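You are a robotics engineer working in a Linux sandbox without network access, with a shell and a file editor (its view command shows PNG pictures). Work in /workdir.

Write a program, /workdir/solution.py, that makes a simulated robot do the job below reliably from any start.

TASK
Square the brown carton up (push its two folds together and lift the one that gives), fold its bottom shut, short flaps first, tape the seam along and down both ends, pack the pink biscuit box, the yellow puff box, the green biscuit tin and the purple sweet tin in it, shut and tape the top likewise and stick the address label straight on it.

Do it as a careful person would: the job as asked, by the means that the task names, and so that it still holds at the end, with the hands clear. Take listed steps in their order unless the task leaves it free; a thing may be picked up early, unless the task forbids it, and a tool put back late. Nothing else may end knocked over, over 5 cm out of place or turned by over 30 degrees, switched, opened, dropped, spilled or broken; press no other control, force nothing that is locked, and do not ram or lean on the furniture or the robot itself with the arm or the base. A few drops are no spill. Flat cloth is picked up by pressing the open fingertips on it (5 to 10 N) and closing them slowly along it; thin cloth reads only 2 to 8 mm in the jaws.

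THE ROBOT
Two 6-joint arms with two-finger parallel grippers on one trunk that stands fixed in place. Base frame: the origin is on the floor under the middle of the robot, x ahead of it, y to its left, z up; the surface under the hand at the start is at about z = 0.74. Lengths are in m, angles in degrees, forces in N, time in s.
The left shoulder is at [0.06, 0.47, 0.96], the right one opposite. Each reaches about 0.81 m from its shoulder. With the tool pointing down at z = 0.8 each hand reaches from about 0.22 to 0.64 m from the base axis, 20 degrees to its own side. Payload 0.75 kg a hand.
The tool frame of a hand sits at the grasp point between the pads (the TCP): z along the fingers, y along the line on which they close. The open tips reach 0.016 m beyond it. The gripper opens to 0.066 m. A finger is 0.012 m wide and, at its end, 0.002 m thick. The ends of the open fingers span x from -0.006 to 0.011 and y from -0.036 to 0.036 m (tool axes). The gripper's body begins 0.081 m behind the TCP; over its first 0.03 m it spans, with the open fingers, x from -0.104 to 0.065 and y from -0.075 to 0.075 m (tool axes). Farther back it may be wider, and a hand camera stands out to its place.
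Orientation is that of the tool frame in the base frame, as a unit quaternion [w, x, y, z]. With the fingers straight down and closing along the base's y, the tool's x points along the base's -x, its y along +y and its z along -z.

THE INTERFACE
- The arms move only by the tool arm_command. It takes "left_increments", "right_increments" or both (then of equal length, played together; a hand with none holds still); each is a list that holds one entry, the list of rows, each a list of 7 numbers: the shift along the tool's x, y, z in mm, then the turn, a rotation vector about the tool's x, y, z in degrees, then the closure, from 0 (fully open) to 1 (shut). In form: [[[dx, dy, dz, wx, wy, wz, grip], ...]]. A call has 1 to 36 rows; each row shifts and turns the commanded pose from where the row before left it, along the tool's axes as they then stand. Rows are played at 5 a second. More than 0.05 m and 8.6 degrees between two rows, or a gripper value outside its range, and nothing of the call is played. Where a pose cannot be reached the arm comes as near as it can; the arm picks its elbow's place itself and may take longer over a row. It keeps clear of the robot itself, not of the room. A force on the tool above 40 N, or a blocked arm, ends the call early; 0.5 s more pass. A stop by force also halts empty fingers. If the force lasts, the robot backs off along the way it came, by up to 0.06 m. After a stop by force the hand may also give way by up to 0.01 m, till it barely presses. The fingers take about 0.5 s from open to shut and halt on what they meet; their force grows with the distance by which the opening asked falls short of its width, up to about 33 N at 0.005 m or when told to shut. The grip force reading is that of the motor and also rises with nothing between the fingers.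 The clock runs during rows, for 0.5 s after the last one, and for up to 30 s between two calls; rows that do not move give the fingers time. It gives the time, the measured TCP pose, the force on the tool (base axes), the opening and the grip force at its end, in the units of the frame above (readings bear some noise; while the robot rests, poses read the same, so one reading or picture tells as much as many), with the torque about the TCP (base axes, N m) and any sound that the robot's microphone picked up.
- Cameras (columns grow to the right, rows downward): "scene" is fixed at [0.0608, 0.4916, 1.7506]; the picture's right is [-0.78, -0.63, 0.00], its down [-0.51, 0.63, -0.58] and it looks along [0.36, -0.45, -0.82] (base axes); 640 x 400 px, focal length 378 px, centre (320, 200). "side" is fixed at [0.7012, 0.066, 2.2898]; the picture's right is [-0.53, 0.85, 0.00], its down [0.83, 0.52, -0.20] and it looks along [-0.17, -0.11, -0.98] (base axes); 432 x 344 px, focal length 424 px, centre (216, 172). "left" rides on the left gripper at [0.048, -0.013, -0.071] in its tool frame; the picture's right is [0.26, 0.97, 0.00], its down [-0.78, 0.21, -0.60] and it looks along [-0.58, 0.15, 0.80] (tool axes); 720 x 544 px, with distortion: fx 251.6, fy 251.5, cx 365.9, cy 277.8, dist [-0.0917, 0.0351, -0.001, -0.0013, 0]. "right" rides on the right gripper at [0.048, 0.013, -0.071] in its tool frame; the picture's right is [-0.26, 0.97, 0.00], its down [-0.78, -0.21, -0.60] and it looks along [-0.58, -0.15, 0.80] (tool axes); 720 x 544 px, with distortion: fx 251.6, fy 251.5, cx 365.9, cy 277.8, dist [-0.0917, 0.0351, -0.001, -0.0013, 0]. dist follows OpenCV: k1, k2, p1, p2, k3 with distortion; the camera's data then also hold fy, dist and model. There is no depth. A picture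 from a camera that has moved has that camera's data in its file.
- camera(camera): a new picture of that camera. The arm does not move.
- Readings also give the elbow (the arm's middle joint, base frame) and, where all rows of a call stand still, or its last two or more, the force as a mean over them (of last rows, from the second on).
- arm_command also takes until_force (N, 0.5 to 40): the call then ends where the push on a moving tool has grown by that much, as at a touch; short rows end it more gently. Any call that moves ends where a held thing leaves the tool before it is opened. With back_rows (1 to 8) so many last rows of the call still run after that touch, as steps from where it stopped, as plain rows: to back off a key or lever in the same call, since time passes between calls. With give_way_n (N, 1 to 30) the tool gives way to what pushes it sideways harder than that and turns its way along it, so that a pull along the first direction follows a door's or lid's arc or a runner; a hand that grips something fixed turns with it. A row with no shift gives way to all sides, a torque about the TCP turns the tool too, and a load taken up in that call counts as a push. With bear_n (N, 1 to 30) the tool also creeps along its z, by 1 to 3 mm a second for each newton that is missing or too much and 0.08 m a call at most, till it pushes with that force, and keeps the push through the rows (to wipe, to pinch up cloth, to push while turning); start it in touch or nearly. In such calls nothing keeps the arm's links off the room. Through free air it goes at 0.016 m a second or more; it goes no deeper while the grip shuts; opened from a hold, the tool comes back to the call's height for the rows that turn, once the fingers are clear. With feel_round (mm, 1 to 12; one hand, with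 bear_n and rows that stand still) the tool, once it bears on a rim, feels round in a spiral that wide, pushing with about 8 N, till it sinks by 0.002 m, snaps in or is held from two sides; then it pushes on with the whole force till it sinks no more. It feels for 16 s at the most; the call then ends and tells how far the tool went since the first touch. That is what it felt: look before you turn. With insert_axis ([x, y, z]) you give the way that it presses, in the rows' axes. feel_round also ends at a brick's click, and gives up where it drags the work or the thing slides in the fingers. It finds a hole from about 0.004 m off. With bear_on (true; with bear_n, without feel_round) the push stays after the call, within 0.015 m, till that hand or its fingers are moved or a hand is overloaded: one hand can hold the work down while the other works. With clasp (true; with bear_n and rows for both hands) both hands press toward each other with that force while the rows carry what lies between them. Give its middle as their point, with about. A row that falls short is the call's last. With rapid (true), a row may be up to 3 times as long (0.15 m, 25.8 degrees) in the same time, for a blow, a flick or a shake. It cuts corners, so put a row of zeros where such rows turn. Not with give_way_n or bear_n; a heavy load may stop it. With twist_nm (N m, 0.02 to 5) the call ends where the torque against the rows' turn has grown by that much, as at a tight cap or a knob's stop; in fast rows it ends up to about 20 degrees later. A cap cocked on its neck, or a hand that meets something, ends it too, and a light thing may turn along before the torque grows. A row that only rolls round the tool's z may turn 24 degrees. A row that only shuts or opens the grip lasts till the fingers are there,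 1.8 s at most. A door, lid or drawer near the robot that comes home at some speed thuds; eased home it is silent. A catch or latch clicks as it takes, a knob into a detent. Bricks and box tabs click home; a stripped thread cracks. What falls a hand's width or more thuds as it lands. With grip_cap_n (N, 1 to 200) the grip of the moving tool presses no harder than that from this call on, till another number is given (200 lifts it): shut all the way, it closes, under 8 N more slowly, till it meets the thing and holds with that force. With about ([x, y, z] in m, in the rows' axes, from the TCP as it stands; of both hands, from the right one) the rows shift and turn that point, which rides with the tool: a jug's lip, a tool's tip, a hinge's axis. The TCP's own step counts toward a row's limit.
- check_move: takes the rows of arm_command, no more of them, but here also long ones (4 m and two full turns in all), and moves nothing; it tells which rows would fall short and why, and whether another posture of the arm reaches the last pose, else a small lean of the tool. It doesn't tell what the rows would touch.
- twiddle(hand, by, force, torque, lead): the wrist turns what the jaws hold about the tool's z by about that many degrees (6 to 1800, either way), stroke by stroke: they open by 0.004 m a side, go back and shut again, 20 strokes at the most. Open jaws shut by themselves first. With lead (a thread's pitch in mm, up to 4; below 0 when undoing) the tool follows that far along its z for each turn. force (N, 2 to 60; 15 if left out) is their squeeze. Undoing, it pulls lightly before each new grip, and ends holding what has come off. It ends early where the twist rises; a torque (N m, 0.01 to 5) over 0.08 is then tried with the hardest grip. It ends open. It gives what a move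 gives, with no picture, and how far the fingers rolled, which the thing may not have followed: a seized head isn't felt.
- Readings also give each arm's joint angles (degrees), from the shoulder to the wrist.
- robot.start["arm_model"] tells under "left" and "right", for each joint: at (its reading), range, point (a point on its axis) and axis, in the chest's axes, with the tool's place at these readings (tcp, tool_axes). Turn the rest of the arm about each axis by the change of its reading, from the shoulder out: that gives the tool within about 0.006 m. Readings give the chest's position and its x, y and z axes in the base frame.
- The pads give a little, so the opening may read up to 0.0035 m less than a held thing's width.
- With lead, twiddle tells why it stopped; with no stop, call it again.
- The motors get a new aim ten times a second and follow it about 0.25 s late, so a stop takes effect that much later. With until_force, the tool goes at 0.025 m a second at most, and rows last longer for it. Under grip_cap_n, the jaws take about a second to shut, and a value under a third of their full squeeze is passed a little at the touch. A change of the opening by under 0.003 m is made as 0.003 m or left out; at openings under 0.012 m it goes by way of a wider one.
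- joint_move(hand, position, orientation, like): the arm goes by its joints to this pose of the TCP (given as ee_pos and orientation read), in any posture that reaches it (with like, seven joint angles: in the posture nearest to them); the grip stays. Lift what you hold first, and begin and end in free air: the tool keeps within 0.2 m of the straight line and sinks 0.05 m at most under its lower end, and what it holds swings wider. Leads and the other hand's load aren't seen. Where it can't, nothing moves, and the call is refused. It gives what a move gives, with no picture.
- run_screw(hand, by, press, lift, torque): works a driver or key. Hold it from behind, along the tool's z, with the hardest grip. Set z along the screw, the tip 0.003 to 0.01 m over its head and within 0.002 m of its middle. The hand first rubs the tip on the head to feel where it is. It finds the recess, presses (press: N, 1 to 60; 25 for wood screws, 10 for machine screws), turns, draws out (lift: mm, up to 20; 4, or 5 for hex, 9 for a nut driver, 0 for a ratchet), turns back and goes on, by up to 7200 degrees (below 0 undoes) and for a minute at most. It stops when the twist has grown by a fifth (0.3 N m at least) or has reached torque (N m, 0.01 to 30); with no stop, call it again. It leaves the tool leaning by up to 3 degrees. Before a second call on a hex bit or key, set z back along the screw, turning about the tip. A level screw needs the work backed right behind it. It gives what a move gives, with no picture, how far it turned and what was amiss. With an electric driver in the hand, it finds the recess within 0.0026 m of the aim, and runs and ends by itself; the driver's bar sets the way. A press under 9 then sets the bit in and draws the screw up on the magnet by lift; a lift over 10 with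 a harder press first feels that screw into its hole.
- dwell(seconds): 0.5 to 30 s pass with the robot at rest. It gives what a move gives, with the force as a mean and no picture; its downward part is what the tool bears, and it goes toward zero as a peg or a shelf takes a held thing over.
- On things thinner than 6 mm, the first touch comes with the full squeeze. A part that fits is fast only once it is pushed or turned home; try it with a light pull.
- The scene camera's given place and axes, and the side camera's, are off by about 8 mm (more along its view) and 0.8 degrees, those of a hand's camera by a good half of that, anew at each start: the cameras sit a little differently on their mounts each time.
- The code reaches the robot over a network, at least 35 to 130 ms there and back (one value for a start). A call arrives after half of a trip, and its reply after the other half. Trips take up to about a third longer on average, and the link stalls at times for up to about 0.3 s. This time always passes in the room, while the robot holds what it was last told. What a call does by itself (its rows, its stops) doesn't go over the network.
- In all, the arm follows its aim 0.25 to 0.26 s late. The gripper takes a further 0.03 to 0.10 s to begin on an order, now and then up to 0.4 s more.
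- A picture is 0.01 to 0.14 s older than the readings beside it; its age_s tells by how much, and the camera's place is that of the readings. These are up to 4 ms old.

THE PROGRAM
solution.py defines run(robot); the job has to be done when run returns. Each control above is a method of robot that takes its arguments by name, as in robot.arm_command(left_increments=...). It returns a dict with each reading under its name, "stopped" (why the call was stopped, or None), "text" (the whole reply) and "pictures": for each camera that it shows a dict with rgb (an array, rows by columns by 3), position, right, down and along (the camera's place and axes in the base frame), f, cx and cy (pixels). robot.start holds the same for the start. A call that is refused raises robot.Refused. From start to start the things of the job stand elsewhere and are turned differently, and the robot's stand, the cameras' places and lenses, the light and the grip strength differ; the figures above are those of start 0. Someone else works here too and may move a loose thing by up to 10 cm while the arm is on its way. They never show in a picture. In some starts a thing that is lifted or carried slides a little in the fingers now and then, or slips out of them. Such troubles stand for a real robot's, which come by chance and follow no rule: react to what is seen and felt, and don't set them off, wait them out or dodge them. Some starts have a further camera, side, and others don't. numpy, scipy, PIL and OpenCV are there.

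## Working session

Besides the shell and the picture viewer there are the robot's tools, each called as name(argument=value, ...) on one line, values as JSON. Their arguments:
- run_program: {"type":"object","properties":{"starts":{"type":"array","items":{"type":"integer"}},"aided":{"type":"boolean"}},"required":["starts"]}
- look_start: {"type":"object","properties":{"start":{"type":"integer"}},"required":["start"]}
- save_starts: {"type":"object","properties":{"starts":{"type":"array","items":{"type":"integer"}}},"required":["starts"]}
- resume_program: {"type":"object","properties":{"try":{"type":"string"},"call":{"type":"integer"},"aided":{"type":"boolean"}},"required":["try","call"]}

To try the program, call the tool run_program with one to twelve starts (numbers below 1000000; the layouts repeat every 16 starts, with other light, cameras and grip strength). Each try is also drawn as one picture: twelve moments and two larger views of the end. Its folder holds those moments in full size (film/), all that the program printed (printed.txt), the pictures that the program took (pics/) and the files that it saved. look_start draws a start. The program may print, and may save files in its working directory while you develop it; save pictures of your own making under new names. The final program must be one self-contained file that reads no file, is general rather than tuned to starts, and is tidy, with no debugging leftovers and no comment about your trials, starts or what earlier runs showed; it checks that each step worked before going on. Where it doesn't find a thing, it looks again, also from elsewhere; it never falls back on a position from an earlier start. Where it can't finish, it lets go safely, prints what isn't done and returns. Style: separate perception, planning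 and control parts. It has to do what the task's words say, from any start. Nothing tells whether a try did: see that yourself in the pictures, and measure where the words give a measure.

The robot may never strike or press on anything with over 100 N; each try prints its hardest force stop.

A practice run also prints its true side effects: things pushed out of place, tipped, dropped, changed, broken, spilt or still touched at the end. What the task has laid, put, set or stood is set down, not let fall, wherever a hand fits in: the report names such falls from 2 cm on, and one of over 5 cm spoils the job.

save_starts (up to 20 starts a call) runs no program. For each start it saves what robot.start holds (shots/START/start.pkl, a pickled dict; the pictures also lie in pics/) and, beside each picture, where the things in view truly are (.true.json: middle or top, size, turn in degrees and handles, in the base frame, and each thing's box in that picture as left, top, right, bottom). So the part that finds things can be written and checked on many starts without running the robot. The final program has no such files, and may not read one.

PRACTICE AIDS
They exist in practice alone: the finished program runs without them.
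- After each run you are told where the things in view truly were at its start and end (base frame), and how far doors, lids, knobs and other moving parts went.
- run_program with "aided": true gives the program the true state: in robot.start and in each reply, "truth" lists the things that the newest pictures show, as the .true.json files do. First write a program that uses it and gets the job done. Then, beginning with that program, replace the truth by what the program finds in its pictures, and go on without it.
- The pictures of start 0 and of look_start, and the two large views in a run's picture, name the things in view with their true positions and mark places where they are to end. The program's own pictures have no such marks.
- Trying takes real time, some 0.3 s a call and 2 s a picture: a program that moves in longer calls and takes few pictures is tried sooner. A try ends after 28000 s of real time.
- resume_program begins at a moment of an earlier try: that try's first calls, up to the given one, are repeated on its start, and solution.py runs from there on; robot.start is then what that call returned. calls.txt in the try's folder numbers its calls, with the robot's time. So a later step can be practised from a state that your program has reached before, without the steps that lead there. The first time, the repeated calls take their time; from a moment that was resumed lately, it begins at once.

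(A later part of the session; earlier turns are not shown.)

```bash
cd /workdir/dev; cat c_control.py
```

```text
# ======================================================================
# Control
# ======================================================================

ROW_TIME, ROW_SHIFT, ROW_TURN, CALL_ROWS = 0.2, 0.042, 7.0, 36
FULL_OPENING = 0.066
JOINT_GIVE = np.array([0.9, 0.14, 0.15, 0.55, 0.55, 1.0])     # degrees per N m
JOINT_PLAY = np.array([0.06, 0.27, 0.27, 0.1, 0.17, 0.12])    # degrees, from friction
PLAY_PER_TORQUE = np.array([0, 0.06, 0, 0, 0, 0])
NO_LOAD = (0.0, np.zeros(3))
NOTHING = np.zeros((0, 3))
OPEN, SHUT = 0.0, 1.0
FELL_SHORT, SLIPPED = "out of reach", "left the tool"
FINGERTIP = np.array((0.0025, 0, 0.017))


def closure(opening):
    return float(np.clip(1 - opening / FULL_OPENING, 0, 1))


def camera_mount(hand):
    s = SIDE[hand]
    axes = [[0.256 * s, -0.776, -0.5763], [0.9666, 0.2063 * s, 0.152 * s], [0.001 * s, -0.596, 0.803]]
    return pose((0.048, -0.0133 * s, -0.0707), square_up(np.array(axes)))


class Arm:
    """One arm: its calibration, its last readings and the command that it holds."""

    def __init__(self, hand):
        self.hand = hand
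        self.offsets = np.zeros(6)
        self.mount = camera_mount(hand)
        self.cast = np.zeros(2)
        self.blind = np.False_
        self.read = None
        self.aim = None
        self.command = None
        self.synced = False
        self.lean = np.zeros(6)
        self.grip = OPEN
        self.load = NO_LOAD
        self.held = NOTHING
        self.push = np.zeros(3)
        self.push_point = FINGERTIP
        self.width = FULL_OPENING

    def take_readings(self, reply):
        joints = np.array(reply[self.hand + "_joint angles"], float)[[0, 1, 3, 4, 5, 6]]
        J = jacobian(self.hand, joints)[:3]
        miss = np.array(reply[self.hand + "_ee_pos"]) - forward(self.hand, joints)[:3, 3]
        self.read = joints + np.degrees(J.T @ np.linalg.solve(J @ J.T + 0.01 * np.eye(3), miss))
        self.width = reply[self.hand + "_width"]

    @property
    def joints(self):
        return self.read + self.offsets

    @property
    def pose(self):
        return forward(self.hand, self.joints)

    @property
    def goal(self):
        return forward(self.hand, self.aim)

    @property
    def outline(self):
        return np.vstack([HAND_OUTLINE, self.held])

    def command_for(self, q, lean, pushing=True):
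        """The pose to command so that the soft joints come to rest at q."""
        torques = gravity_torques(self.hand, q, self.load)
        play = JOINT_PLAY + PLAY_PER_TORQUE * np.abs(torques)
        lever = forward(self.hand, q)[:3, :3] @ self.push_point
        torques = torques - pushing * jacobian(self.hand, q).T @ np.r_[self.push, np.cross(lever, self.push)]
        return forward(self.hand, q - self.offsets - JOINT_GIVE * torques + play * lean)

    def follow_stop(self, why):
        """A stop of either hand makes both hold the pose that they have then."""
        self.command = self.command_for(self.joints, 0, False) if SLIPPED in why else forward(self.hand, self.read)
        self.aim, self.synced = self.joints, False

    def joints_along(self, poses):
        q, path = self.aim, []
        for T in poses:
            q = inverse(self.hand, T, q)
            if room_in_joints(q, self.offsets) < 0:
                raise Trouble(f"the {self.hand} hand cannot reach {np.round(T[:3, 3], 3)}")
            path.append(q)
        return path


def row_between(A, B, grip):
    D = inv(A) @ B
    return [*(D[:3, 3] * 1000).tolist(), *turn_of(D[:3, :3]).tolist(), float(grip)]


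def rows_needed(A, B, speed):
    """How many rows the step takes at a speed in m/s; turns are slowed in proportion."""
    step = min(ROW_SHIFT, speed * ROW_TIME)
    turn = min(ROW_TURN, 1.5 + 250 * step)
    return max(np.linalg.norm(B[:3, 3] - A[:3, 3]) / step, np.linalg.norm(turn_of(A[:3, :3].T @ B[:3, :3])) / turn)


def joint_rows(hand, route):
    rows = []
    for start, end in zip(route, route[1:]):
        poses = [forward(hand, q) for q in np.linspace(start, end, 9)]
        count = int(8 * max(rows_needed(A, B, 1.0) for A, B in zip(poses, poses[1:]))) + 1
        rows += list(np.linspace(start, end, count + 1)[1:])
    return rows


class Body:
    """Both arms and the link to the robot."""

    def __init__(self, robot):
        self.robot = robot
        self.arms = {hand: Arm(hand) for hand in SIDE}
        self.obstacles = {}
        self.note(robot.start)

    def note(self, reply):
        for arm in self.arms.values():
            arm.take_readings(reply)
        return reply

    def other(self, hand):
        return self.arms["left" if hand == "right" else "right"]

    def views(self, *hands):
        self.play({hand: [self.arms[hand].aim] for hand in hands})
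        return [View(self.robot.camera(camera=hand)["pictures"][hand], self.arms[hand],
                     [at(self.other(hand).pose, part) for part in (HAND_OUTLINE, self.other(hand).held)])
                for hand in hands]

    def place(self, hand, T):
        """Go to a pose by a joint move, after which the commanded pose is known exactly."""
        arm = self.arms[hand]
        q = inverse(hand, T, arm.joints)
        lean = np.clip((q - arm.joints) / 0.3, -1, 1)
        command = arm.command_for(q, lean)
        x, y, z, w = Rotation.from_matrix(command[:3, :3]).as_quat()
        like = np.insert(q - arm.offsets, 2, 0.0)
        self.note(self.robot.joint_move(hand=hand, position=command[:3, 3].tolist(),
                                        orientation=[w, x, y, z], like=like.tolist()))
        arm.aim, arm.lean, arm.command, arm.synced = q, lean, command, True

    def resync(self, *hands):
        """In free air, renew the commanded pose of hands that were stopped."""
        for hand in hands:
            if not self.arms[hand].synced:
                self.place(hand, self.arms[hand].goal)

    def play(self, paths, grips=None, **options):
        """Play joint paths, one entry a row."""
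        count = max(len(path) for path in paths.values())
        steps = {}
        for hand, path in paths.items():
            arm = self.arms[hand]
            grip = (grips or {}).get(hand, arm.grip)
            grip = [grip] * count if np.isscalar(grip) else list(grip) + [grip[-1]] * count
            q, lean, steps[hand] = arm.aim, arm.lean, []
            for i in range(count):
                ahead = path[min(i, len(path) - 1)]
                lean, q = np.clip(lean + (ahead - q) / 0.15, -1, 1), ahead
                steps[hand].append((q, lean, arm.command_for(q, lean), grip[i]))
        while any(steps.values()):
            steps = self.split_long_rows(steps)
            count = len(next(iter(steps.values())))
            size = int(np.ceil(count / np.ceil(count / CALL_ROWS)))
            stopped, done = self.send({hand: s[:size] for hand, s in steps.items()}, options)
            if stopped and (SLIPPED not in stopped or self.drop_loads(stopped)):
                raise Trouble(stopped)
            steps = {hand: s[done:] for hand, s in steps.items()}

    def drop_loads(self, stopped):
        """Note which loads have slipped out. There may be none: a flap that folds away is reported the same way."""
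        emptied = [arm for arm in self.arms.values() if len(arm.held) and f"{arm.hand} hand" in stopped]
        for arm in emptied:
            arm.held, arm.load = NOTHING, NO_LOAD
        return emptied

    def split_long_rows(self, steps):
        before = {hand: (arm.aim, arm.lean, arm.command, arm.grip) for hand, arm in self.arms.items()}
        result = {hand: [] for hand in steps}
        for row in zip(*steps.values()):
            pairs = {hand: (before[hand], step) for hand, step in zip(steps, row)}
            parts = int(max(rows_needed(a[2], b[2], 1.0) for a, b in pairs.values()) / 1.17) + 1
            for hand, (a, b) in pairs.items():
                for t in np.arange(1, parts + 1) / parts:
                    result[hand].append((a[0] + (b[0] - a[0]) * t, b[1], blend(a[2], b[2], t), b[3]))
                before[hand] = b
        return result

    def send(self, steps, options):
        rows = {}
        for hand, part in steps.items():
            commands = [self.arms[hand].command] + [step[2] for step in part]
            rows[hand + "_increments"] = [[row_between(A, step[2], step[3]) for A, step in zip(commands, part)]]
        reply = self.note(self.robot.arm_command(**rows, **options))
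        stopped = reply["stopped"] or (FELL_SHORT if FELL_SHORT in reply["text"] else None)
        row = re.search(r"row (\d+)", stopped or "")
        done = int(np.clip(int(row[1]), 1, len(part))) if row else len(part)
        for hand, arm in self.arms.items():
            if hand in steps:
                arm.aim, arm.lean, arm.command, arm.grip = steps[hand][done - 1]
            if reply["stopped"] or stopped and hand in steps:
                arm.follow_stop(stopped)
        return stopped, done

    def move(self, speed, grips=None, **waypoints):
        """Straight tool moves through waypoints; with both hands the waypoints are passed together."""
        waypoints = {hand: [w] if isinstance(w, np.ndarray) else list(w) for hand, w in waypoints.items()}
        last = {hand: self.arms[hand].goal for hand in waypoints}
        legs = [{hand: w[min(i, len(w) - 1)] for hand, w in waypoints.items()}
                for i in range(max(len(w) for w in waypoints.values()))]
        ends = [last] + legs
        lengths = [max(1e-6, *(rows_needed(a[h], b[h], speed) for h in a)) for a, b in zip(ends, legs)]
        lengths = [np.ceil(n) if n > 1.5 else n for n in lengths]
        marks = np.r_[0, np.cumsum(lengths)]
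        poses = {hand: [] for hand in waypoints}
        for s in np.linspace(0, marks[-1], max(1, int(np.ceil(marks[-1] - 1e-3))) + 1)[1:]:
            i = min(len(legs) - 1, int(np.searchsorted(marks, s) - 1))
            for hand in poses:
                poses[hand].append(blend(ends[i][hand], legs[i][hand], (s - marks[i]) / lengths[i]))
        paths = {hand: self.arms[hand].joints_along(p) for hand, p in poses.items()}
        self.play(paths, grips)

    def swing(self, grips=None, **routes):
        """Free moves through joint waypoints."""
        paths = {hand: joint_rows(hand, [self.arms[hand].aim, *route]) for hand, route in routes.items()}
        self.play(paths, grips)

    def travel(self, grips=None, **targets):
        """Go round all obstacles to joint angles, or to the first of some poses that are to be passed next."""
        for attempts_left in (2, 1, 0):
            try:
                return self.follow_routes(grips, targets)
            except Trouble as trouble:
                if str(trouble) != FELL_SHORT or not attempts_left:
                    raise

    def follow_routes(self, grips, targets):
        self.resync(*targets)
        now = {hand: arm.aim for hand, arm in self.arms.items()}
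        routes = {}
        for hand, target in targets.items():
            arm, other = self.arms[hand], self.other(hand)
            end = posture_for(hand, target, arm.aim, arm.offsets) if isinstance(target, list) else target
            obstacles = [*self.obstacles.values(), Obstacle(forward(other.hand, now[other.hand]), other.outline)]
            routes[hand] = find_route(hand, arm.outline, arm.aim, end, obstacles)
            now[hand] = end
        if len(routes) == 2 and pass_freely({hand: [self.arms[hand].aim, *route] for hand, route in routes.items()}):
            return self.swing(grips, **routes)
        for hand, route in routes.items():
            self.swing(grips, **{hand: route})

    def approach(self, speed, grips=None, **ways):
        """Travel to the first pose of each way and move through the second; the rest only choose the posture."""
        self.travel(grips, **ways)
        self.move(speed, **{hand: way[1] for hand, way in ways.items()})

    def press(self, **forces):
        """Set the force with which hands bear on what they touch in the next moves."""
        for hand, force in forces.items():
            self.arms[hand].push = np.zeros(3) + force

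    def hold(self, rows=1, cap=None, **grips):
        """Stand still and work the fingers."""
        self.play({hand: [self.arms[hand].aim] * rows for hand in grips}, grips, **({"grip_cap_n": cap} if cap else {}))

    def feel_down(self, *hands):
        """Lower hands step by step till they meet a surface. Returns how far each has sunk."""
        start = {hand: self.arms[hand].goal[2, 3] for hand in hands}
        moving = list(hands)
        for _ in range(9):
            before = {hand: self.arms[hand].pose[2, 3] for hand in moving}
            self.move(0.02, **{hand: shifted(self.arms[hand].goal, -0.0025 * Z) for hand in moving})
            moving = [hand for hand in moving if before[hand] - self.arms[hand].pose[2, 3] > 0.00045]
            if not moving:
                return {hand: start[hand] - self.arms[hand].pose[2, 3] for hand in hands}
        raise Trouble("the fingertips meet nothing")
```

```bash
cd /workdir/dev; sed -n 1,380p d_job.py
```

```text
# ======================================================================
# The job
# ======================================================================

CALIBRATION_POSTURES = {
    "left": [(51, 18, 100, 58, 60, 28), (56, 36, 79, 50, 43, 38), (50, 44, 59, 43, 90, 53),
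             (54, 30, 77, 10, 99, -20), (58, 45, 48, -39, 99, -61), (47, 34, 71, -32, 67, -86),
             (45, 27, 87, -29, 30, -117), (53, 50, 51, -9, 34, -160), (67, 29, 94, -55, 67, -29),
             (40, 46, 55, -164, -39, 21), (50, 44, 59, -137, -90, -127), (57, 52, 49, 138, -58, 46),
             (53, 40, 74, 144, -23, 55), (61, 31, 78, 129, -70, 90), (51, 42, 55, 154, -95, 117),
             (41, 48, 60, 42, 33, 164)],
    "right": [(38, 14, 107, 40, 76, -4), (44, 46, 63, 35, 104, 2), (66, 25, 94, -41, 88, -25),
              (52, 49, 51, -38, 92, -84), (64, 48, 58, -45, 48, -155), (36, 35, 74, -14, 35, -150),
              (43, 18, 102, -59, 30, -84), (51, 34, 82, -124, -47, -102), (57, 40, 60, -153, -90, -110),
              (37, 35, 76, -164, -24, 6), (66, 31, 85, 159, -21, -6), (50, 43, 55, 148, -49, 30),
              (42, 39, 65, 161, -93, 102), (62, 20, 101, 124, -66, 119), (55, 28, 97, 65, 35, 36),
              (54, 38, 75, 11, 29, 164)]}
SURVEY = ((0.43, 0.37, 0, 5), (0.33, 0.37, 0, 0), (0.5, 0.33, -40, 25),        # x, y, azimuth, tilt
          (0.34, 0.38, -60, 15), (0.45, 0.52, 20, 5), (0.6, 0.4, 0, 25))
CLOSE_LOOKS = ((0, 5, 0.25), (0, 0, 0.34), (40, 15, 0.33), (-40, 15, 0.33))     # azimuth, tilt, distance
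SQUEEZES = ((0.02, 15), (0.017, 17), (0.023, 17))       # opening of the right fingers, force
LANES = (0.0, -0.007, 0.007)                            # how far beside the seam the roller aims
TAPING_PLACE = flat_pose(0.40, -0.038, 51)              # aslant, to spare the right shoulder at the far end
HANDLE_WIDTHS, ROLL_WIDTHS, GOODS_HEIGHTS = (0.019, 0.034), (0.043, 0.064), (0.031, 0.042)
GENTLE, FIRM = 9, 200                                   # limits of the grip force
BOTH_OPEN = dict.fromkeys(SIDE, OPEN)
BOTH_POINTED = dict.fromkeys(SIDE, closure(0.002))


def require(condition, otherwise):
    if not condition:
        raise Trouble(otherwise)


def is_near(A, B, distance, degrees=180):
    D = inv(A) @ B
    return np.linalg.norm(D[:2, 3]) < distance and abs(heading(D[:3, 0])) <= degrees


def outlooks(hand):
    """Target, azimuth, tilt and distance of views that cover a hand's side of the table."""
    return [((x, y * SIDE[hand], TABLE + 0.04), azimuth * SIDE[hand], tilt, 0.33) for x, y, azimuth, tilt in SURVEY]


def both(pose_of):
    return {hand: pose_of(hand) for hand in SIDE}


class Job:
    """The steps of the job. Each looks first, and raises Trouble unless it sees or feels that it has worked."""

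    def __init__(self, robot):
        self.body = Body(robot)
        self.left, self.right = self.body.arms.values()
        self.carton = None
        self.things, self.surveyed, self.lifted = {}, {}, set()
        self.squeezes = cycle(SQUEEZES)
        self.lanes = deque(LANES)
        self.lane_tried = False
        self.gun_home = None
        self.label_taken = False

    def steps(self):
        def shutting(side):
            return [(f"fold the short flaps of the {side}", self.fold_short_flaps),
                    (f"fold the long flaps of the {side}", self.fold_long_flaps), (f"tape the {side}", self.tape_seam)]

        return [("find the carton", self.calibrate), ("find the other things", self.survey),
                ("square the carton up", self.square_up), ("stand it bottom up", self.stand_up), *shutting("bottom"),
                ("set the carton straight", self.set_straight), ("turn it over", self.turn_over),
                ("open its flaps wide", self.spread_flaps),
                *((f"pack the {name}", partial(self.pack, name)) for name in GOODS),
                *shutting("top"), ("stick the label on", self.stick_label), ("take the hands away", self.park)]

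    # ---- looking

    def calibrate(self):
        body, views = self.body, []
        for hand in SIDE:
            body.place(hand, forward(hand, PARK))
        for hand, postures in CALIBRATION_POSTURES.items():
            for posture in postures:
                body.swing(**{hand: [np.array(posture, float)]})
                views += body.views(hand)
            body.swing(**{hand: [PARK]})
        carton = calibrate(views)
        require(carton, "the flat carton is not seen, or it was moved meanwhile")
        for arm in body.arms.values():
            arm.aim, arm.synced = arm.joints, False
        self.expect(carton)

    def survey(self):
        for hand, names in (("left", GOODS), ("right", (GUN, LABEL))):
            for outlook in outlooks(hand):
                missing = [name for name in names if name not in self.things]
                if missing:
                    view = self.look(hand, *outlook)
                    found = {name: find_thing(view, name) for name in missing}
                    self.things.update({name: place for name, place in found.items() if place is not None})
        missing = [name for name in (*GOODS, GUN, LABEL) if name not in self.things]
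        require(not missing, "not seen: " + ", ".join(missing))
        self.surveyed = dict(self.things)
        self.body.obstacles["leaflet"] = Obstacle(self.things[LABEL], [(0.11, -0.4, -0.1), (0.4, 0.25, 0.2)])

    def look(self, hand, target, azimuth, tilt, distance):
        self.body.travel({hand: OPEN}, **{hand: [viewpoint(hand, np.array(target), azimuth, tilt, distance)]})
        return self.body.views(hand)[0]

    def see_thing(self, name):
        """Measure a thing from close by, where it was last or else wherever it is found."""
        hand = "left" if name in GOODS else "right"
        for outlook in [None, *outlooks(hand)]:
            last = self.things[name] if outlook is None else find_thing(self.look(hand, *outlook), name)
            for angles in CLOSE_LOOKS if last is not None else ():
                place = find_thing(self.look(hand, last[:3, 3], *angles), name, last)
                if place is not None and not is_near(place, last, 0.06):
                    closer = find_thing(self.look(hand, place[:3, 3], *CLOSE_LOOKS[0]), name, place)
                    place = place if closer is None else closer
                if place is not None:
                    self.things[name] = place
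                    return place
        raise Trouble(f"the {name} is not seen")

    def expect(self, carton):
        frame = flat_pose(carton.x, carton.y, carton.yaw)
        self.body.obstacles["carton"] = Obstacle(frame, at(inv(frame), np.vstack(carton.solids())))
        self.carton = carton
        return carton

    def see_carton(self, *others, spread=(3, 8, 8, 8, 8), hands=tuple(SIDE)):
        """Measure the carton, which is as expected or like one of the others."""
        target = self.carton.middle[:3, 3]
        for azimuth, tilt, distance in ((50, 30, 0.33), (25, 20, 0.38), (80, 35, 0.38)):
            poses = {hand: [viewpoint(hand, target, -SIDE[hand] * azimuth, tilt, distance)] for hand in hands}
            self.body.travel(dict.fromkeys(hands, OPEN), **poses)
            carton = find_carton(self.body.views(*hands), [self.carton, *others], np.array(spread, float))
            if carton:
                return self.expect(carton)
        raise Trouble("the carton is not seen as it should be")

    def push_both(self, frame, left, right):
        self.body.press(left=frame[:3, :3] @ left, right=frame[:3, :3] @ right)

    # ---- squaring up

    def square_up(self):
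        hands = [shifted(PLANTED, (-0.02, 0.016, 0)), shifted(in_rising_fold(2), (-0.02, -0.016, 0))]
        places = [flat_pose(x, y, 0) for x in (0.45, 0.465, 0.475) for y in (0.03, 0.045, 0.015, 0.06, 0.052, 0, -0.02)]
        place = roomiest(places, hands, self.things)
        room = min(0.004, room_at(place, hands, self.things) - 0.005)
        for _ in range(9):
            others = [Carton.lying_on(self.carton.base, shear) for shear in (FLAT, 65, 35)]
            carton = self.see_carton(*others, spread=(15, 0, 0, 0, 0))
            if abs(carton.shear) < 18:
                return
            if carton.shear < 79:
                self.raise_walls()
            elif is_near(carton.base, place, 0.014, 4) and room_at(carton.base, hands, self.things) > room:
                self.pop_open(*next(self.squeezes))
            else:
                self.drag_flat(place)
        raise Trouble("the carton does not stay open")

    def drag_flat(self, place):
        body, base = self.body, self.carton.base

        def tips(hand, frame, up):
            return within_reach(hand, raised(frame @ on_flat_carton(hand), up))

        way = [blend(base, place, t) for t in (0.25, 0.5, 0.75, 1)]
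        body.approach(0.12, BOTH_OPEN, **both(lambda h: [tips(h, base, 0.1), tips(h, base, 0.008), tips(h, place, 0)]))
        sunk = body.feel_down(*SIDE)
        body.press(left=-6 * Z, right=-6 * Z)
        body.move(0.06, **both(lambda h: [tips(h, frame, 0.008 - sunk[h]) for frame in way]))
        lag = np.mean([(arm.goal - arm.pose)[:3, 3] for arm in body.arms.values()], axis=0) * (1, 1, 0)
        body.move(0.03, **both(lambda h: shifted(body.arms[h].goal, lag)))
        body.press(left=0, right=0)
        body.move(0.04, **both(lambda h: tips(h, place, 0.012)))
        body.move(0.15, **both(lambda h: tips(h, place, 0.1)))
        self.expect(Carton.lying_on(place, FLAT))

    def bend(self, base, level, right_pose, angles, push, backing=None):
        """Lead the right fold up through some angles, while the left hand backs the low one."""
        self.push_both(base, (0, -push[0], -1.5), (0, push[0], -push[1]))
        right = [within_reach("right", raised(base @ right_pose(angle), level["right"]))
                 for angle in np.linspace(*angles, 6)[1:]]
        left = {} if backing is None else {"left": raised(base @ backing, level["left"])}
        self.body.move(0.05, right=right, **left)

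    def reach_folds(self, base, right, opening, feeling):
        """Come down beside both folds. Returns how much higher than expected the feeling hands find the table."""
        self.body.approach(0.12, {"left": closure(STOP_OPENING), "right": closure(opening)},
                           left=[base @ shifted(PLANTED, (0, 0.016, up)) for up in (0.11, 0.007)],
                           right=[base @ shifted(right, (0, -0.016, up)) for up in (0.11, 0.007)])
        sunk = self.body.feel_down(*feeling)
        require(min(sunk.values()) > 0, "the fingers have come down on something")
        return both(lambda h: 0.007 - sunk.get(h, sunk["left"]))

    def spread_of_hands(self):
        """How much farther apart the hands are than they would be on the folds of a carton that follows them."""
        return ((self.left.pose - self.left.goal) - (self.right.pose - self.right.goal))[1, 3]

    def pop_open(self, opening, force):
        """Push the folds together and lift the right one, till the creases keep the walls a little apart."""
        body, base = self.body, self.carton.base @ pose(-0.02 * X)
        aside, fold = flat_pose(0.43, min(base[1, 3], -0.04), 0), partial(in_rising_fold, opening=opening)
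        level = self.reach_folds(base, fold(2), opening, SIDE)
        self.push_both(base, (0, -5, -2), (0, 5, -1.5))
        body.move(0.02, left=raised(base @ PLANTED, level["left"]), right=raised(base @ fold(2), level["right"]))
        self.bend(base, level, fold, (2, 11), (5, 0), PLANTED)
        require(self.spread_of_hands() > -0.011, "the folds are not between the fingers")
        for angles, push in (((11, 11), (9, 0.5)), ((11, 11), (12, 1)), ((11, 12), (force, 1)), ((12, 20), (force, 2)),
                             ((20, 24), (11, 2)), ((24, 45), (7, 2))):
            self.bend(base, level, fold, angles, push, PLANTED)
        gave = abs(self.spread_of_hands()) < 0.014
        way = ((base, (45, 48), (6, 3), SKIMMING), (aside, (48, 50), (6, 3), SKIMMING),
               (aside, (50, 62), (6, 3), LEANING), (aside, (62, 85), (5, 5), LEANING),
               (aside, (85, 62), (3, 2), LEANING), (aside, (62, 50), (3, 1), SKIMMING),
               (base, (50, 50), (3, 1), SKIMMING), (base, (50, 22), (0, 0), PLANTED))
        for frame, *stage in way if gave else [(base, (45, 3), (3, 0), PLANTED)]:
            self.bend(frame, level, fold, *stage)
        body.press(left=0, right=0)
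        body.move(0.08, **both(lambda h: [shifted(body.arms[h].goal, (0, 0.015 * SIDE[h], up)) for up in (0.004, 0.1)]))
        self.expect(Carton.lying_on(self.carton.base, 68 if gave else FLAT))

    def raise_walls(self):
        """Bend the walls well past square, so that they spring back to about square."""
        body, base, angle = self.body, self.carton.base, 90 - self.carton.shear
        aside, half_up = flat_pose(0.45, min(base[1, 3], -0.04), 0), max(angle, 50)
        level = self.reach_folds(base, round_rising_fold(angle, 0.008), 0.055, ["left"])
        body.move(0.025, left=raised(base @ PLANTED, level["left"]),
                  right=raised(base @ round_rising_fold(angle, 0.008), level["right"]))
        way = ((base, (angle, angle), (4, 1), PLANTED), (base, (angle, half_up), (7, 3), PLANTED),
               (base, (half_up, half_up), (7, 3), SKIMMING), (aside, (half_up, half_up), (7, 3), SKIMMING),
               (aside, (half_up, 72), (7, 5), LEANING), (aside, (72, 90), (5, 8), LEANING))
        for frame, *stage in way:
            self.bend(frame, level, round_rising_fold, *stage)
        body.press(left=0, right=(0, 4, -12))
        body.move(0.05, left=shifted(self.left.goal, (0, 0.012, 0.015)), right=self.right.goal)
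        body.move(0.15, left=[shifted(self.left.goal, d) for d in ((0, 0.01, 0.07), (0, 0.13, 0.13))])
        for angles, push in (((90, 107), (3, 9)), ((107, 121), (1, 6)), ((121, 136), (0, 4)), ((136, 97), (0, 3))):
            self.bend(aside, level, round_rising_fold, angles, push)
        body.press(left=0, right=0)
        body.move(0.05, right=[shifted(self.right.goal, (0, -back, up)) for back, up in ((0.01, 0.012), (0.06, 0.016))])
        body.move(0.15, right=shifted(self.right.goal, (0, -0.02, 0.07)))
        self.expect(Carton.lying_on(aside, 9))

    def stand_up(self):
        """Take the carton by its short bottom flaps and stand it on the open top ones."""
        body, carton = self.body, self.carton
        if carton.stance != "lying":
            carton = self.see_carton(Carton.lying_on(flat_pose(0.45, -0.02, 0), 9), spread=(8, 0, 0, 0, 0))
        if carton.stance == "lying":
            standing = Carton.standing("bottom up", flat_pose(0.37, -0.015, 0), (0, 0, 0, 0))
            way = [blend(carton.middle, standing.middle, a / 90) for a in range(0, 91, 10)]
            for frame, a in zip(way, range(0, 91, 10)):
                frame[2, 3] = TABLE + 0.012 + (HALF_HEIGHT + FLAP) * sind(a) + (HALF_WIDTH + CARD) * cosd(a)
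            pinch = both(lambda h: carton.rim @ pinching_short_flap(h, carton.shear))
            carry = both(lambda h: [frame @ pose(HALF_HEIGHT * Z) @ pinching_short_flap(h, 2)
                                    for frame in (*way, standing.middle)])
            before = both(lambda h: pinch[h] @ pose(-0.075 * Z))
            body.approach(0.12, BOTH_OPEN,
                          **both(lambda h: [shifted(before[h], (0, 0.03 * SIDE[h], 0.09)), before[h], *carry[h]]))
            body.move(0.08, **pinch)
            body.hold(4, left=SHUT, right=SHUT)
            require(all(0.0012 < arm.width < 0.006 for arm in body.arms.values()), "the flaps are not in the fingers")
            self.expect(standing)
            body.move(0.1, **carry)
            body.hold(3, left=closure(0.03), right=closure(0.03))
            body.move(0.1, **both(lambda h: pose(carry[h][-1][:3, 3] + (-0.01, 0, 0.085), tool(0, -10))))
            self.see_carton()

    # ---- shutting

    def fold_short_flaps(self):
        """Fold the short flaps in, crease them against their walls, and by that grip set the carton aslant."""
        body, rim = self.body, self.see_carton().rim

        def pushing(hand, angle, radius=0.047, off=CARD):
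            return within_reach(hand, rim @ over_short_wall(hand, *on_flap(angle, radius, off)))

        body.approach(0.1, BOTH_OPEN,
                      **both(lambda h: [pushing(h, 0, 0.11, 0.035), pushing(h, 0, 0.055, 0.02), pushing(h, 80)]))
        for start, inward, down in ((0, 3, 0), (40, 1, 2)):
            self.push_both(rim, (0, -inward, -down), (0, inward, -down))
            body.move(0.05, **both(lambda h: [pushing(h, start + step) for step in range(0, 41, 10)]))
        body.press(left=-3 * Z, right=-3 * Z)
        body.move(0.05, **both(lambda h: [rim @ over_short_wall(h, *p) for p in ((0.045, -0.01), (0.04, -0.03))]))
        body.press(left=0, right=0)
        shutting = [closure(opening) for opening in (0.05, 0.036, 0.024, 0.016, 0.011, 0.011)]
        body.hold(6, cap=FIRM, left=shutting, right=shutting)

        aslant = self.expect(Carton.standing(self.carton.stance, TAPING_PLACE, (*self.carton.flaps[:2], 95, 95))).rim
        lift = 0.012 if self.carton.stance == "bottom up" else 0.002
        way = [raised(blend(rim, aslant, t), lift) for t in np.linspace(0, 1, 6)] + [aslant]
        body.move(0.07, **both(lambda h: [frame @ over_short_wall(h, 0.04, -0.03) for frame in way]))
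        body.hold(4, left=OPEN, right=OPEN)
        body.move(0.1, **both(lambda h: [within_reach(h, aslant @ over_short_wall(h, *place), 0.585)
                                         for place in ((0.05, 0.01), (0.03, 0.11))]))
        near, far = self.carton.flaps[:2]
        carton = self.see_carton(*(self.carton.with_flaps(near, far, *short) for short in ((10, 95), (95, 10))))
        require(min(carton.flaps[2:]) > 60, "a short flap stands open")

    def fold_long_flaps(self):
        body, rim, self.lane_tried = self.body, self.carton.rim, False
        off = 0.022 + FLAP * sind(max(0, -min(self.carton.flaps[:2])))
        way = ((0, 0.105, off), (0, 0.048, off), (0,), (95,))
        body.approach(0.1, BOTH_POINTED, **both(lambda h: [within_reach(h, rim @ on_long_flap(h, *p)) for p in way]))
        for start, end, inward, down in ((0, 0, 4, 0), (0, 40, 6, 2), (40, 70, 3, 6), (70, 95, 0, 9)):
            self.push_both(rim, (-inward, 0, -down), (inward, 0, -down))
            body.move(0.05, **both(lambda h: [rim @ on_long_flap(h, a) for a in np.linspace(start, end, 5)]))
        body.press(left=0, right=0)
        body.move(0.1, **both(lambda h: [rim @ on_long_flap(h, 60), rim @ on_long_flap(h, 30),
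                                         rim @ shifted(on_long_flap(h, 25), (0, 0.05 * SIDE[h], 0.06))]))
        self.expect(self.carton.with_flaps(45, 45, 95, 95))
        half_done = [self.carton.with_flaps(*long, 95, 95) for long in ((0, 45), (45, 0))]
        carton = self.see_carton(*half_done, spread=(3, 12, 12, 0, 0))
        require(min(carton.flaps[:2]) > 18, "a long flap stands open")

    def tape_seam(self):
        body, shut = self.body, (90, 90, 95, 95)
        self.tidy_gun()
        carton = self.see_carton(self.carton.with_flaps(45, 45, 95, 95), spread=(3, 12, 12, 0, 0))
        if min(carton.flaps[:2]) > 78 and self.seam_is_taped():
            return
        if not is_near(carton.middle, TAPING_PLACE, 0.03, 10):
            self.drag_carton(TAPING_PLACE)
        rim = self.carton.rim
        body.approach(0.1, {"left": OPEN}, left=[rim @ astride_seam(up) for up in (0.09, 0.03, 0)])
        body.press(left=-12 * Z)
        body.move(0.05, left=rim @ astride_seam(0))
        require((self.left.pose - self.left.goal)[2, 3] < 0.014, "the long flaps do not go down")
        self.expect(self.carton.with_flaps(*shut))
        rim = self.see_carton(spread=(2, 0, 0, 0, 0), hands=["right"]).rim
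        self.take_gun()
        self.lanes.rotate(-self.lane_tried)
        self.lane_tried = True
        self.run_tape(rim)
        self.put_gun_back()
        self.tidy_gun()
        require(self.seam_is_taped(), "the tape does not cover the seam and both ends")

    def take_gun(self):
        body, right = self.body, self.right
        for _ in range(3):
            gun = self.see_thing(GUN)
            require(lies_properly(gun), "the tape gun does not lie on its proper side")
            grasp, above = gun_grasp(gun, right.offsets)
            raising = gun_raising(shifted(gun, -0.05 * X))
            body.approach(0.1, {"right": closure(0.05)},
                          right=[above, blend(above, grasp, 0.45), grasp, *raising, raised(raising[-1], 0.15)])
            seen = find_thing(body.views("right")[0], GUN, gun)
            if seen is not None and is_near(seen, gun, 0.014, 5):
                break
            body.move(0.1, right=above)
        else:
            raise Trouble("the tape gun is not seen under the fingers")
        body.move(0.06, right=gun_grasp(blend(gun, seen, 0.5), right.offsets)[0])
        self.gun_home = shifted(gun, -np.clip(gun[1, 3] + 0.375, 0, 0.02) * Y)
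        body.hold(5, cap=FIRM, right=SHUT)
        require(0.019 < right.width < 0.026, "the handle of the tape gun is not in the fingers")
        right.held = GUN_OUTLINE
        body.move(0.05, right=raising[0])
        right.load = (0.25, np.zeros(3))
        body.move(0.1, right=raising[1:])
        right.load = GUN_LOAD
        body.move(0.12, right=raised(raising[-1], 0.15))
        require(0.02 < right.width < 0.0227, "the tape gun does not sit straight in the fingers")

    def put_gun_back(self):
        body, right = self.body, self.right
        gun = self.things[GUN] = shifted(self.gun_home, -0.005 * X)
        grasp, above = gun_grasp(gun, right.offsets)
        lowering = gun_raising(shifted(gun, -0.045 * X))[::-1]
        body.approach(0.15, right=[raised(lowering[0], 0.17), raised(lowering[0], 0.01), *lowering, grasp])
        right.load = (0.25, np.zeros(3))
        body.move(0.1, right=lowering)
        body.move(0.05, right=grasp)
```

```bash
cd /workdir/dev; sed -n 381,712p d_job.py
```

```text
        right.held, right.load = NOTHING, NO_LOAD
        body.hold(6, right=[SHUT, SHUT, closure(0.05)])
        body.move(0.1, right=[grasp @ pose(-0.05 * Z), above])

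    def tidy_gun(self):
        """See that the tape gun lies as and where it was taken; if it has fallen otherwise, put that right."""
        if self.gun_home is None:
            return
        turning_place = flat_pose(self.gun_home[0, 3] / 2 + 0.19, -0.35, 10, 0) @ GUN_OVERTURNED
        obstacles = [self.body.obstacles["carton"], *obstacles_among({LABEL: self.things[LABEL]})]
        for _ in range(8):
            gun = self.see_thing(GUN)
            place = self.gun_home if gun[2, 2] > 0 else turning_place
            if is_on_edge(gun):
                self.lead(GUN, gun_righting(gun, self.gun_home, obstacles), ROLL_WIDTHS)
            elif is_leaning(gun) or not is_near(gun, place, 0.02, 10):
                self.lead(GUN, gun_dragging(gun, place, obstacles), HANDLE_WIDTHS)
            elif place is turning_place:
                self.lead(GUN, gun_rolling(gun), HANDLE_WIDTHS)
            else:
                self.gun_home = None
                return
        raise Trouble("the tape gun is not back in its place")

    def run_tape(self, rim):
        """Roll the tape up the right end, along the seam and down the left end, and cut it by tipping the gun."""
        body, right = self.body, self.right
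        wall, top = END_WALL + ROLLER_RADIUS, 0.0015 + ROLLER_RADIUS
        lane = rim @ pose((self.lanes[0], 0, 0)) @ GUN_DROOP
        straight, miss = right.width, np.zeros(3)

        def roll(speed, along, up, *way, end=0):
            """Pressing on an end wall levers the jaws open; the opening tells how far the gun has turned in them."""
            twist = pose(R=rot_z(end * np.clip((right.width - straight) / OPENING_PER_TWIST, 0, 14)))
            body.press(right=rim[:3, :3] @ (0, along, up))
            body.move(speed, right=[lane @ shifted(with_roller(*place), -miss) @ inv(twist) for place in way])
            return at(inv(lane) @ right.pose @ twist, right.push_point) - (0, *way[-1][:2])

        def along_end(end, *way):
            for off, up, pitch, force in way:
                error = roll(0.03, -end * force, 0, (end * (wall + off), up, pitch, 11 * (end > 0)), end=end)
                miss[:] = np.clip(miss + error * (0.7, 0, 0.5), -0.012, 0.012)

        def along_seam(*way):
            for y, pitch, down in way:
                error = roll(0.04, 3, -down, (y, top, pitch))
                require(error[2] > (-0.009 if y < 0.07 else -0.05), "the roller is not on top of the carton")
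                miss[:] = np.clip((miss[0] + 0.7 * error[0], 0, -error[2]), -0.01, 0.012)

        right.push_point = at(inv(GUN_GRASP), ROLLER[:3, 3])
        body.approach(0.12, right=[lane @ with_roller(*place) for place in (
            (-0.15, 0.06, -45), (-0.14, -0.028, -76), (-wall, 0, -85), (-0.05, top, -25), (0.1, top, 0),
            (wall, 0, 35, 11))])
        body.press(left=rim[:3, :3] @ (0, -3, -18))
        body.hold(2, left=OPEN)
        along_end(-1, (0.008, -0.028, -76, 0), (0, -0.028, -76, 7), (0, -0.016, -81, 7), (0, -0.004, -85, 7))
        roll(0.03, 2, 2, (-wall, 0.012, -75), (-END_WALL - 0.004, top + 0.008, -50), end=-1)
        miss[1:] = 0
        roll(0.03, 1, 0, (-END_WALL + 0.006, top + 0.012, -38))
        roll(0.03, 2, -3, (-END_WALL + 0.008, top, -35))
        along_seam((-0.095, -30, 9), (-0.05, -25, 9))
        body.press(left=0)
        body.move(0.08, left=rim @ astride_seam(0.025))
        body.move(0.08, {"left": closure(0.002)}, left=[rim @ beside_seam(0.03), rim @ beside_seam(0.008)])
        body.press(left=-15 * Z)
        body.move(0.04, left=rim @ beside_seam(0))
        along_seam((0.01, -25, 9), (0.06, -22, 9), (0.094, -12, 9))
        roll(0.03, 0, 0, (0.105, top + 0.005, -5), (wall + 0.008, top + 0.003, 30, 9))
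        along_end(1, (0.014, -0.003, 35, 0), (0.008, -0.006, 35, 0), (0, -0.007, 35, 7), (0, -0.014, 32, 7),
                  (0, -0.022, 28, 7), (0, -0.03, 24, 7))
        roll(0.02, -6, 0, (wall, -0.03, 0, 6), end=1)
        roll(0.04, 0, 0, (wall + 0.03, -0.03, 0), (wall + 0.03, 0.04, -10), end=1)
        body.press(left=0)
        body.move(0.1, left=rim @ beside_seam(0.05))
        body.move(0.06, right=rim @ with_roller(0, 0.09, -20))
        right.push_point = FINGERTIP

    def seam_is_taped(self):
        rim = self.carton.rim
        faces = {"top": (rim @ pose(0.0015 * Z), 0.104),
                 **both(lambda h: (rim @ pose((0, SIDE[h] * END_WALL, -0.02), rot_x(-90 * SIDE[h])), 0.009))}
        seen = {name: [] for name in faces}
        for turn, tilt in ((0, 30), (-15, 42), (20, 36)):
            for hand, s in SIDE.items():
                azimuth = self.carton.yaw - s * (90 - turn) - 20 * (s < 0)
                view = self.look(hand, at(rim, (0, 0.08 * s, 0)), azimuth, tilt, 0.24)
                for name in ("top", hand):
                    seen[name].append(tape_cover(view, *faces[name]))
            if all(np.mean(np.fmax.reduce(covers) == 1) > 0.95 for covers in seen.values()):
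                return True
        return False

    # ---- turning over

    def set_straight(self):
        places = [flat_pose(0.38, y, yaw) for yaw in (0, 8, 16) for y in (-0.02, -0.01, -0.03, 0, -0.04)]
        self.see_carton(spread=(2, 0, 0, 0, 0))
        self.drag_carton(roomiest(places, [on_end_wall(hand, 0.083, 10, 90, 0, 0.01) for hand in SIDE], self.things))

    def drag_carton(self, place):
        """Drag the standing carton to a place between the fingertips."""
        body = self.body

        def tips(hand, frame, off=0.0, up=0.0):
            return within_reach(hand, frame @ on_end_wall(hand, up, 40, 90, -0.7 * heading(frame[:3, 0]), off), 0.583)

        for _ in range(3):
            middle = self.carton.middle
            if is_near(middle, place, 0.015, 5):
                return
            body.approach(0.1, BOTH_POINTED, **both(lambda h: [tips(h, middle, 0.025, 0.1), tips(h, middle, 0.02)]))
            body.move(0.04, **both(lambda h: tips(h, middle)))
            end = self.expect(Carton.standing(self.carton.stance, place, self.carton.flaps)).middle
            for frame in (blend(middle, end, t) for t in np.linspace(0, 1, 5)):
                self.push_both(frame, -6 * Y, 6 * Y)
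                body.move(0.08, **both(lambda h: tips(h, frame)))
            body.press(left=0, right=0)
            body.move(0.08, **both(lambda h: [tips(h, end, 0.015), tips(h, end, 0.025, 0.1)]))
            self.see_carton(spread=(2, 0, 0, 0, 0))
        require(is_near(self.carton.middle, place, 0.02, 7), "the carton does not follow the fingers")

    def turn_over(self):
        """Hold the carton by its ends between the fingertips, and roll it over."""
        body = self.body
        if self.carton.stance == "bottom up":
            place = flat_pose(self.carton.x, self.carton.y, self.carton.yaw)

            def tips(*way):
                return both(lambda h: [place @ on_end_wall(h, up, rise, roll, 0, off) for up, rise, roll, off in way])

            rolling = [(0.19, 3, roll, 0) for roll in range(90, 271, 30)]
            body.approach(0.1, BOTH_POINTED,
                          **tips((0.2, 25, 90, 0.02), (0.095, 12, 90, 0.011), *rolling, (0.083, 9, 270, 0)))
            body.move(0.04, **tips((0.095, 10, 90, 0)))
            self.push_both(place, -7 * Y, 7 * Y)
            body.hold(2, **BOTH_POINTED)
            body.move(0.09, **tips(*rolling, (0.095, 9, 270, 0)))
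            body.move(0.03, **tips((0.083, 10, 270, 0)))
            self.expect(Carton.standing("upright", place, (0, 0, 0, 0)))
            body.press(left=0, right=0)
            body.move(0.04, **tips((0.083, 10, 270, 0.008), (0.11, 10, 270, 0.016)))
            body.move(0.15, **tips((0.22, 5, 270, 0.04)))
        self.see_carton()

    def spread_flaps(self):
        """Bend the long flaps outward, so that a hand fits between them."""
        body, rim = self.body, self.carton.rim
        body.approach(0.1, BOTH_POINTED, **both(lambda h: [rim @ raised(inside_long_flap(h, angle), up)
                                                           for angle, up in ((-20, 0.06), (-15, 0), (80, 0))]))
        for start, end, outward, down in ((-15, 20, 1, 0), (20, 50, 1, 1), (50, 80, 0, 2)):
            self.push_both(rim, (-outward, 0, -down), (outward, 0, -down))
            body.move(0.05, **both(lambda h: [rim @ inside_long_flap(h, a) for a in np.linspace(start, end, 4)]))
        body.press(left=0, right=0)
        body.move(0.1, **both(lambda h: [rim @ inside_long_flap(h, 50), rim @ inside_long_flap(h, 20),
                                         rim @ shifted(inside_long_flap(h, 20), (0, 0.05 * SIDE[h], 0.1))]))
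        self.expect(self.carton.with_flaps(-30, -30, 0, 0))
        carton = self.see_carton(self.carton.with_flaps(0, 0, 0, 0), spread=(3, 15, 15, 8, 8))
        require(max(carton.flaps[:2]) < -10, "a long flap is still in the way")

    # ---- packing and labelling

    def pack(self, name):
        body, left = self.body, self.left
        body.travel(right=PARK)
        hold, size = gripping_goods(name), size_of(name)
        rim, place = self.carton.rim, place_in_carton(name)
        packed = rim @ pose(place[:3, 3] * (1.25, 1, 1) - 0.005 * Z, rot_z(-90))
        way_in = [within_reach("left", rim @ shifted(place, (-inward * place[0, 3], 0, up)) @ hold, 0.585)
                  for inward, up in ((1, 0.1 - place[2, 3] + size[2]), (0.6, 0.1), (0.1, 0.02), (0, 0))]

        def grasp_of(place):
            turn = wrap(heading(place[:3, 0]) + 70, 180) - 70 if name in BOXES else 0
            return flat_pose(*place[:2, 3], turn, place[2, 3]) @ hold

        for looks_left in (2, 1, 0):
            grasp = grasp_of(self.see_goods(name, packed))
            if is_near(grasp, grasp_of(packed), 0.014, 15):
                return
            body.approach(0.15, {"left": OPEN}, left=[within_reach("left", raised(grasp, 0.13)), raised(grasp, 0.05),
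                                                      grasp, *carrying(grasp, way_in[0]), *way_in])
            seen = find_thing(body.views("left")[0], name, self.things[name])
            if seen is not None and lies_properly(seen) and is_near(grasp_of(seen), grasp, 0.015, 10):
                grasp = grasp_of(seen)
                break
            if looks_left:
                body.move(0.15, left=within_reach("left", raised(grasp, 0.13)))
        body.move(0.06, left=[raised(grasp, 0.03), grasp])
        body.hold(6, cap=GENTLE, left=SHUT)
        require(abs(left.width - size[1] + 0.001) < 0.004, f"the {name} is not in the fingers")
        self.lifted.add(name)
        left.held = block(inv(hold), size, (0, 0, -size[2] / 2))
        body.move(0.13, left=[*carrying(grasp, way_in[0]), *way_in[:2]])
        require(left.width > size[1] - 0.006, f"the {name} has slipped out")
        body.move(0.08, left=way_in[2])
        body.move(0.04, left=way_in[3])
        require(left.width > size[1] - 0.006, f"the {name} has slipped out")
        left.held = NOTHING
        body.hold(3, left=closure(size[1] + 0.007))
        body.move(0.1, left=way_in[2::-1])

    def see_goods(self, name, packed):
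        """Measure a box or tin. It may have slipped into the carton, or onto its side: then it is set upright first."""
        if name in self.lifted:
            place = find_goods(self.look("left", packed[:3, 3], 0, 0, 0.3), name, [packed[2, 3] - size_of(name)[2]])
            if place is not None and lies_properly(place) and is_near(place, self.carton.rim, 0.08):
                return place
        others = {other: self.things[other] for other in GOODS[GOODS.index(name) + 1:]}
        obstacles = [self.body.obstacles["carton"], *obstacles_among(others)]
        for _ in range(3):
            place = self.see_thing(name)
            if lies_properly(place):
                return place
            self.lead(name, goods_righting(name, place, self.surveyed[name], obstacles), GOODS_HEIGHTS)
        raise Trouble(f"the {name} does not stay upright")

    def stick_label(self):
        body = self.body
        if not len(self.right.held):
            if not is_near(self.see_carton(spread=(2, 0, 0, 0, 0)).middle, TAPING_PLACE, 0.04, 15):
                self.drag_carton(TAPING_PLACE)
            if not self.label_taken or self.see_label_on(self.carton.rim) is None:
                self.take_label()
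        if len(self.right.held):
            self.lay_label()
        else:
            self.hold_label_down()
        self.dab(-0.02, -0.042)
        body.press(left=0)
        body.move(0.1, left=self.carton.rim @ on_label(0, 0.08))
        stuck = self.see_label_on(self.see_carton(spread=(2, 0, 0, 0, 0)).rim)
        require(stuck is not None, "the label is not seen on the carton")
        require(abs(wrap(heading(stuck[:3, 0]) - self.carton.yaw - 90, 180)) < 8, "the label is askew")

    def take_label(self):
        body, label = self.body, self.see_thing(LABEL)
        body.approach(0.08, {"right": closure(0.026)}, right=[
            label @ pinching_label(*place) for place in ((-0.09, 0.07), (-0.075, 0), (-0.045, 0), (-0.035, 0.15, 80))])
        body.move(0.04, right=label @ pinching_label(-0.045, 0))
        body.hold(4, cap=FIRM, right=SHUT)
        self.label_taken, self.right.held = True, LABEL_OUTLINE
        body.move(0.03, right=[label @ pinching_label(-0.043, 0.02), label @ pinching_label(-0.038, 0.05)])
        body.move(0.05, right=[label @ pinching_label(-0.038, 0.1, 65), label @ pinching_label(-0.038, 0.15, 80)])

    def lay_label(self):
        """Let the label's far end down on the carton, hold it there with the left hand, and slip the right one off."""
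        body, turn = self.body, np.zeros(3)

        def laying(*way):
            return [within_reach("right", self.carton.rim @ laying_label(*place, turn), 0.59) for place in way]

        for _ in range(3):
            rim = self.carton.rim
            body.approach(0.08, right=laying((-0.04, 0.15), (-0.026, 0.085), (-0.042, 0.008)))
            if is_near(rim, self.see_carton(spread=(2, 0, 0, 0, 0), hands=["left"]).rim, 0.01, 3):
                break
            body.move(0.08, right=raised(self.right.goal, 0.05))
        self.right.held = NOTHING
        hanging = find_hanging_label(body.views("left")[0],
                                     pose(at(self.right.pose, FINGERTIP), rim[:3, :3] @ rot_z(90) @ rot_y(35)))
        if hanging is not None:
            turn = np.clip(np.degrees(np.cross(X, (inv(self.carton.rim) @ hanging)[:3, 1])), -15, 15)
        body.move(0.04, right=laying((-0.026, 0.085), (-0.024, 0.06), (-0.036, 0.035), (-0.042, 0.008)))
        self.hold_label_down()
        body.move(0.03, {"right": closure(0.012)}, right=laying((-0.042, 0.011)))
        body.hold(3, right=closure(0.012))
        body.move(0.03, right=laying((-0.085, 0.016)))
        body.move(0.1, right=within_reach("right", rim @ touch((-0.08, -0.13, 0.08), tool(90, 45, 90), FINGERTIP)))

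    def hold_label_down(self):
        self.body.approach(0.08, {"left": closure(0.04)},
                           left=[self.carton.rim @ on_label(*place) for place in ((0.06, 0.07), (0.045, 0.012))])
        self.dab(0.045, 0.01)

    def see_label_on(self, rim):
        for azimuth, tilt in ((-50, 15), (-10, 25), (-90, 30)):
            view = self.look("left", at(rim, (-0.03, 0, 0)), azimuth, tilt, 0.24)
            stuck = find_shape(view, [white], label_shape, [pose((rim[2, 3] + 0.002) * Z)], 180)
            if stuck is not None and is_near(rim, stuck, 0.06):
                return stuck
        return None

    def dab(self, *places):
        """Press the label on at some places along it, and stay on the last."""
        rim = self.carton.rim
        for along in places:
            self.body.press(left=0)
            self.body.move(0.06, left=[raised(self.left.goal, 0.01), rim @ on_label(along, 0.012)])
            self.body.press(left=-7 * Z)
            self.body.move(0.03, left=rim @ on_label(along, 0.001))

    # ---- ending, and getting out of trouble

    def lead(self, name, ways, widths):
        """Take a fallen thing by a part that is within some widths, and lead it along one of its ways."""
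        body, (hand, cap) = self.body, ("left", GENTLE) if name in GOODS else ("right", FIRM)
        arm = body.arms[hand]
        end, before, poses = leading(name, ways, arm)
        body.approach(0.1, {hand: closure(widths[1] + 0.024)}, **{hand: before + poses})
        for aside in (0, 0.005, -0.005, 0.01, -0.01):
            body.move(0.05, **{hand: [T @ pose(aside * Y) for T in (before[-1], poses[0])]})
            if (inv(arm.pose) @ arm.goal)[2, 3] < 0.009:
                break
            body.move(0.08, **{hand: before[-1] @ pose(aside * Y)})
        else:
            raise Trouble(f"the fingers do not pass round the {name}")
        body.hold(6, cap=cap, **{hand: SHUT})
        require(widths[0] < arm.width < widths[1], f"the {name} is not in the fingers")
        self.things[name] = end
        body.move(0.05, **{hand: poses})
        body.hold(4, **{hand: closure(widths[1] + 0.034)})
        clear = poses[-1] @ pose(-0.1 * Z)
        body.move(0.05, **{hand: [within_reach(hand, T) for T in (clear, raised(clear, 0.04))]})

    def park(self):
        empty = [hand for hand, arm in self.body.arms.items() if not len(arm.held)]
        self.body.travel(dict.fromkeys(empty, OPEN), left=PARK, right=PARK)

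    def let_go(self, for_good):
        """Lift the hands off the work, lay the tape gun back and park. The label is kept if the step is tried again."""
        body = self.body
        body.press(left=0, right=0)
        for hand, arm in body.arms.items():
            arm.push_point = FINGERTIP
            if not (arm.held is GUN_OUTLINE and arm.width > 0.015 or arm.held is LABEL_OUTLINE and not for_good):
                arm.held, arm.load = NOTHING, NO_LOAD
                body.hold(3, **{hand: closure(arm.width + 0.014)})
            for height in (0.03, 0.05, 0.06):
                with suppress(Trouble):
                    body.move(0.1, **{hand: within_reach(hand, raised(arm.goal, height))})
        if self.right.held is GUN_OUTLINE:
            self.put_gun_back()
        self.park()
```

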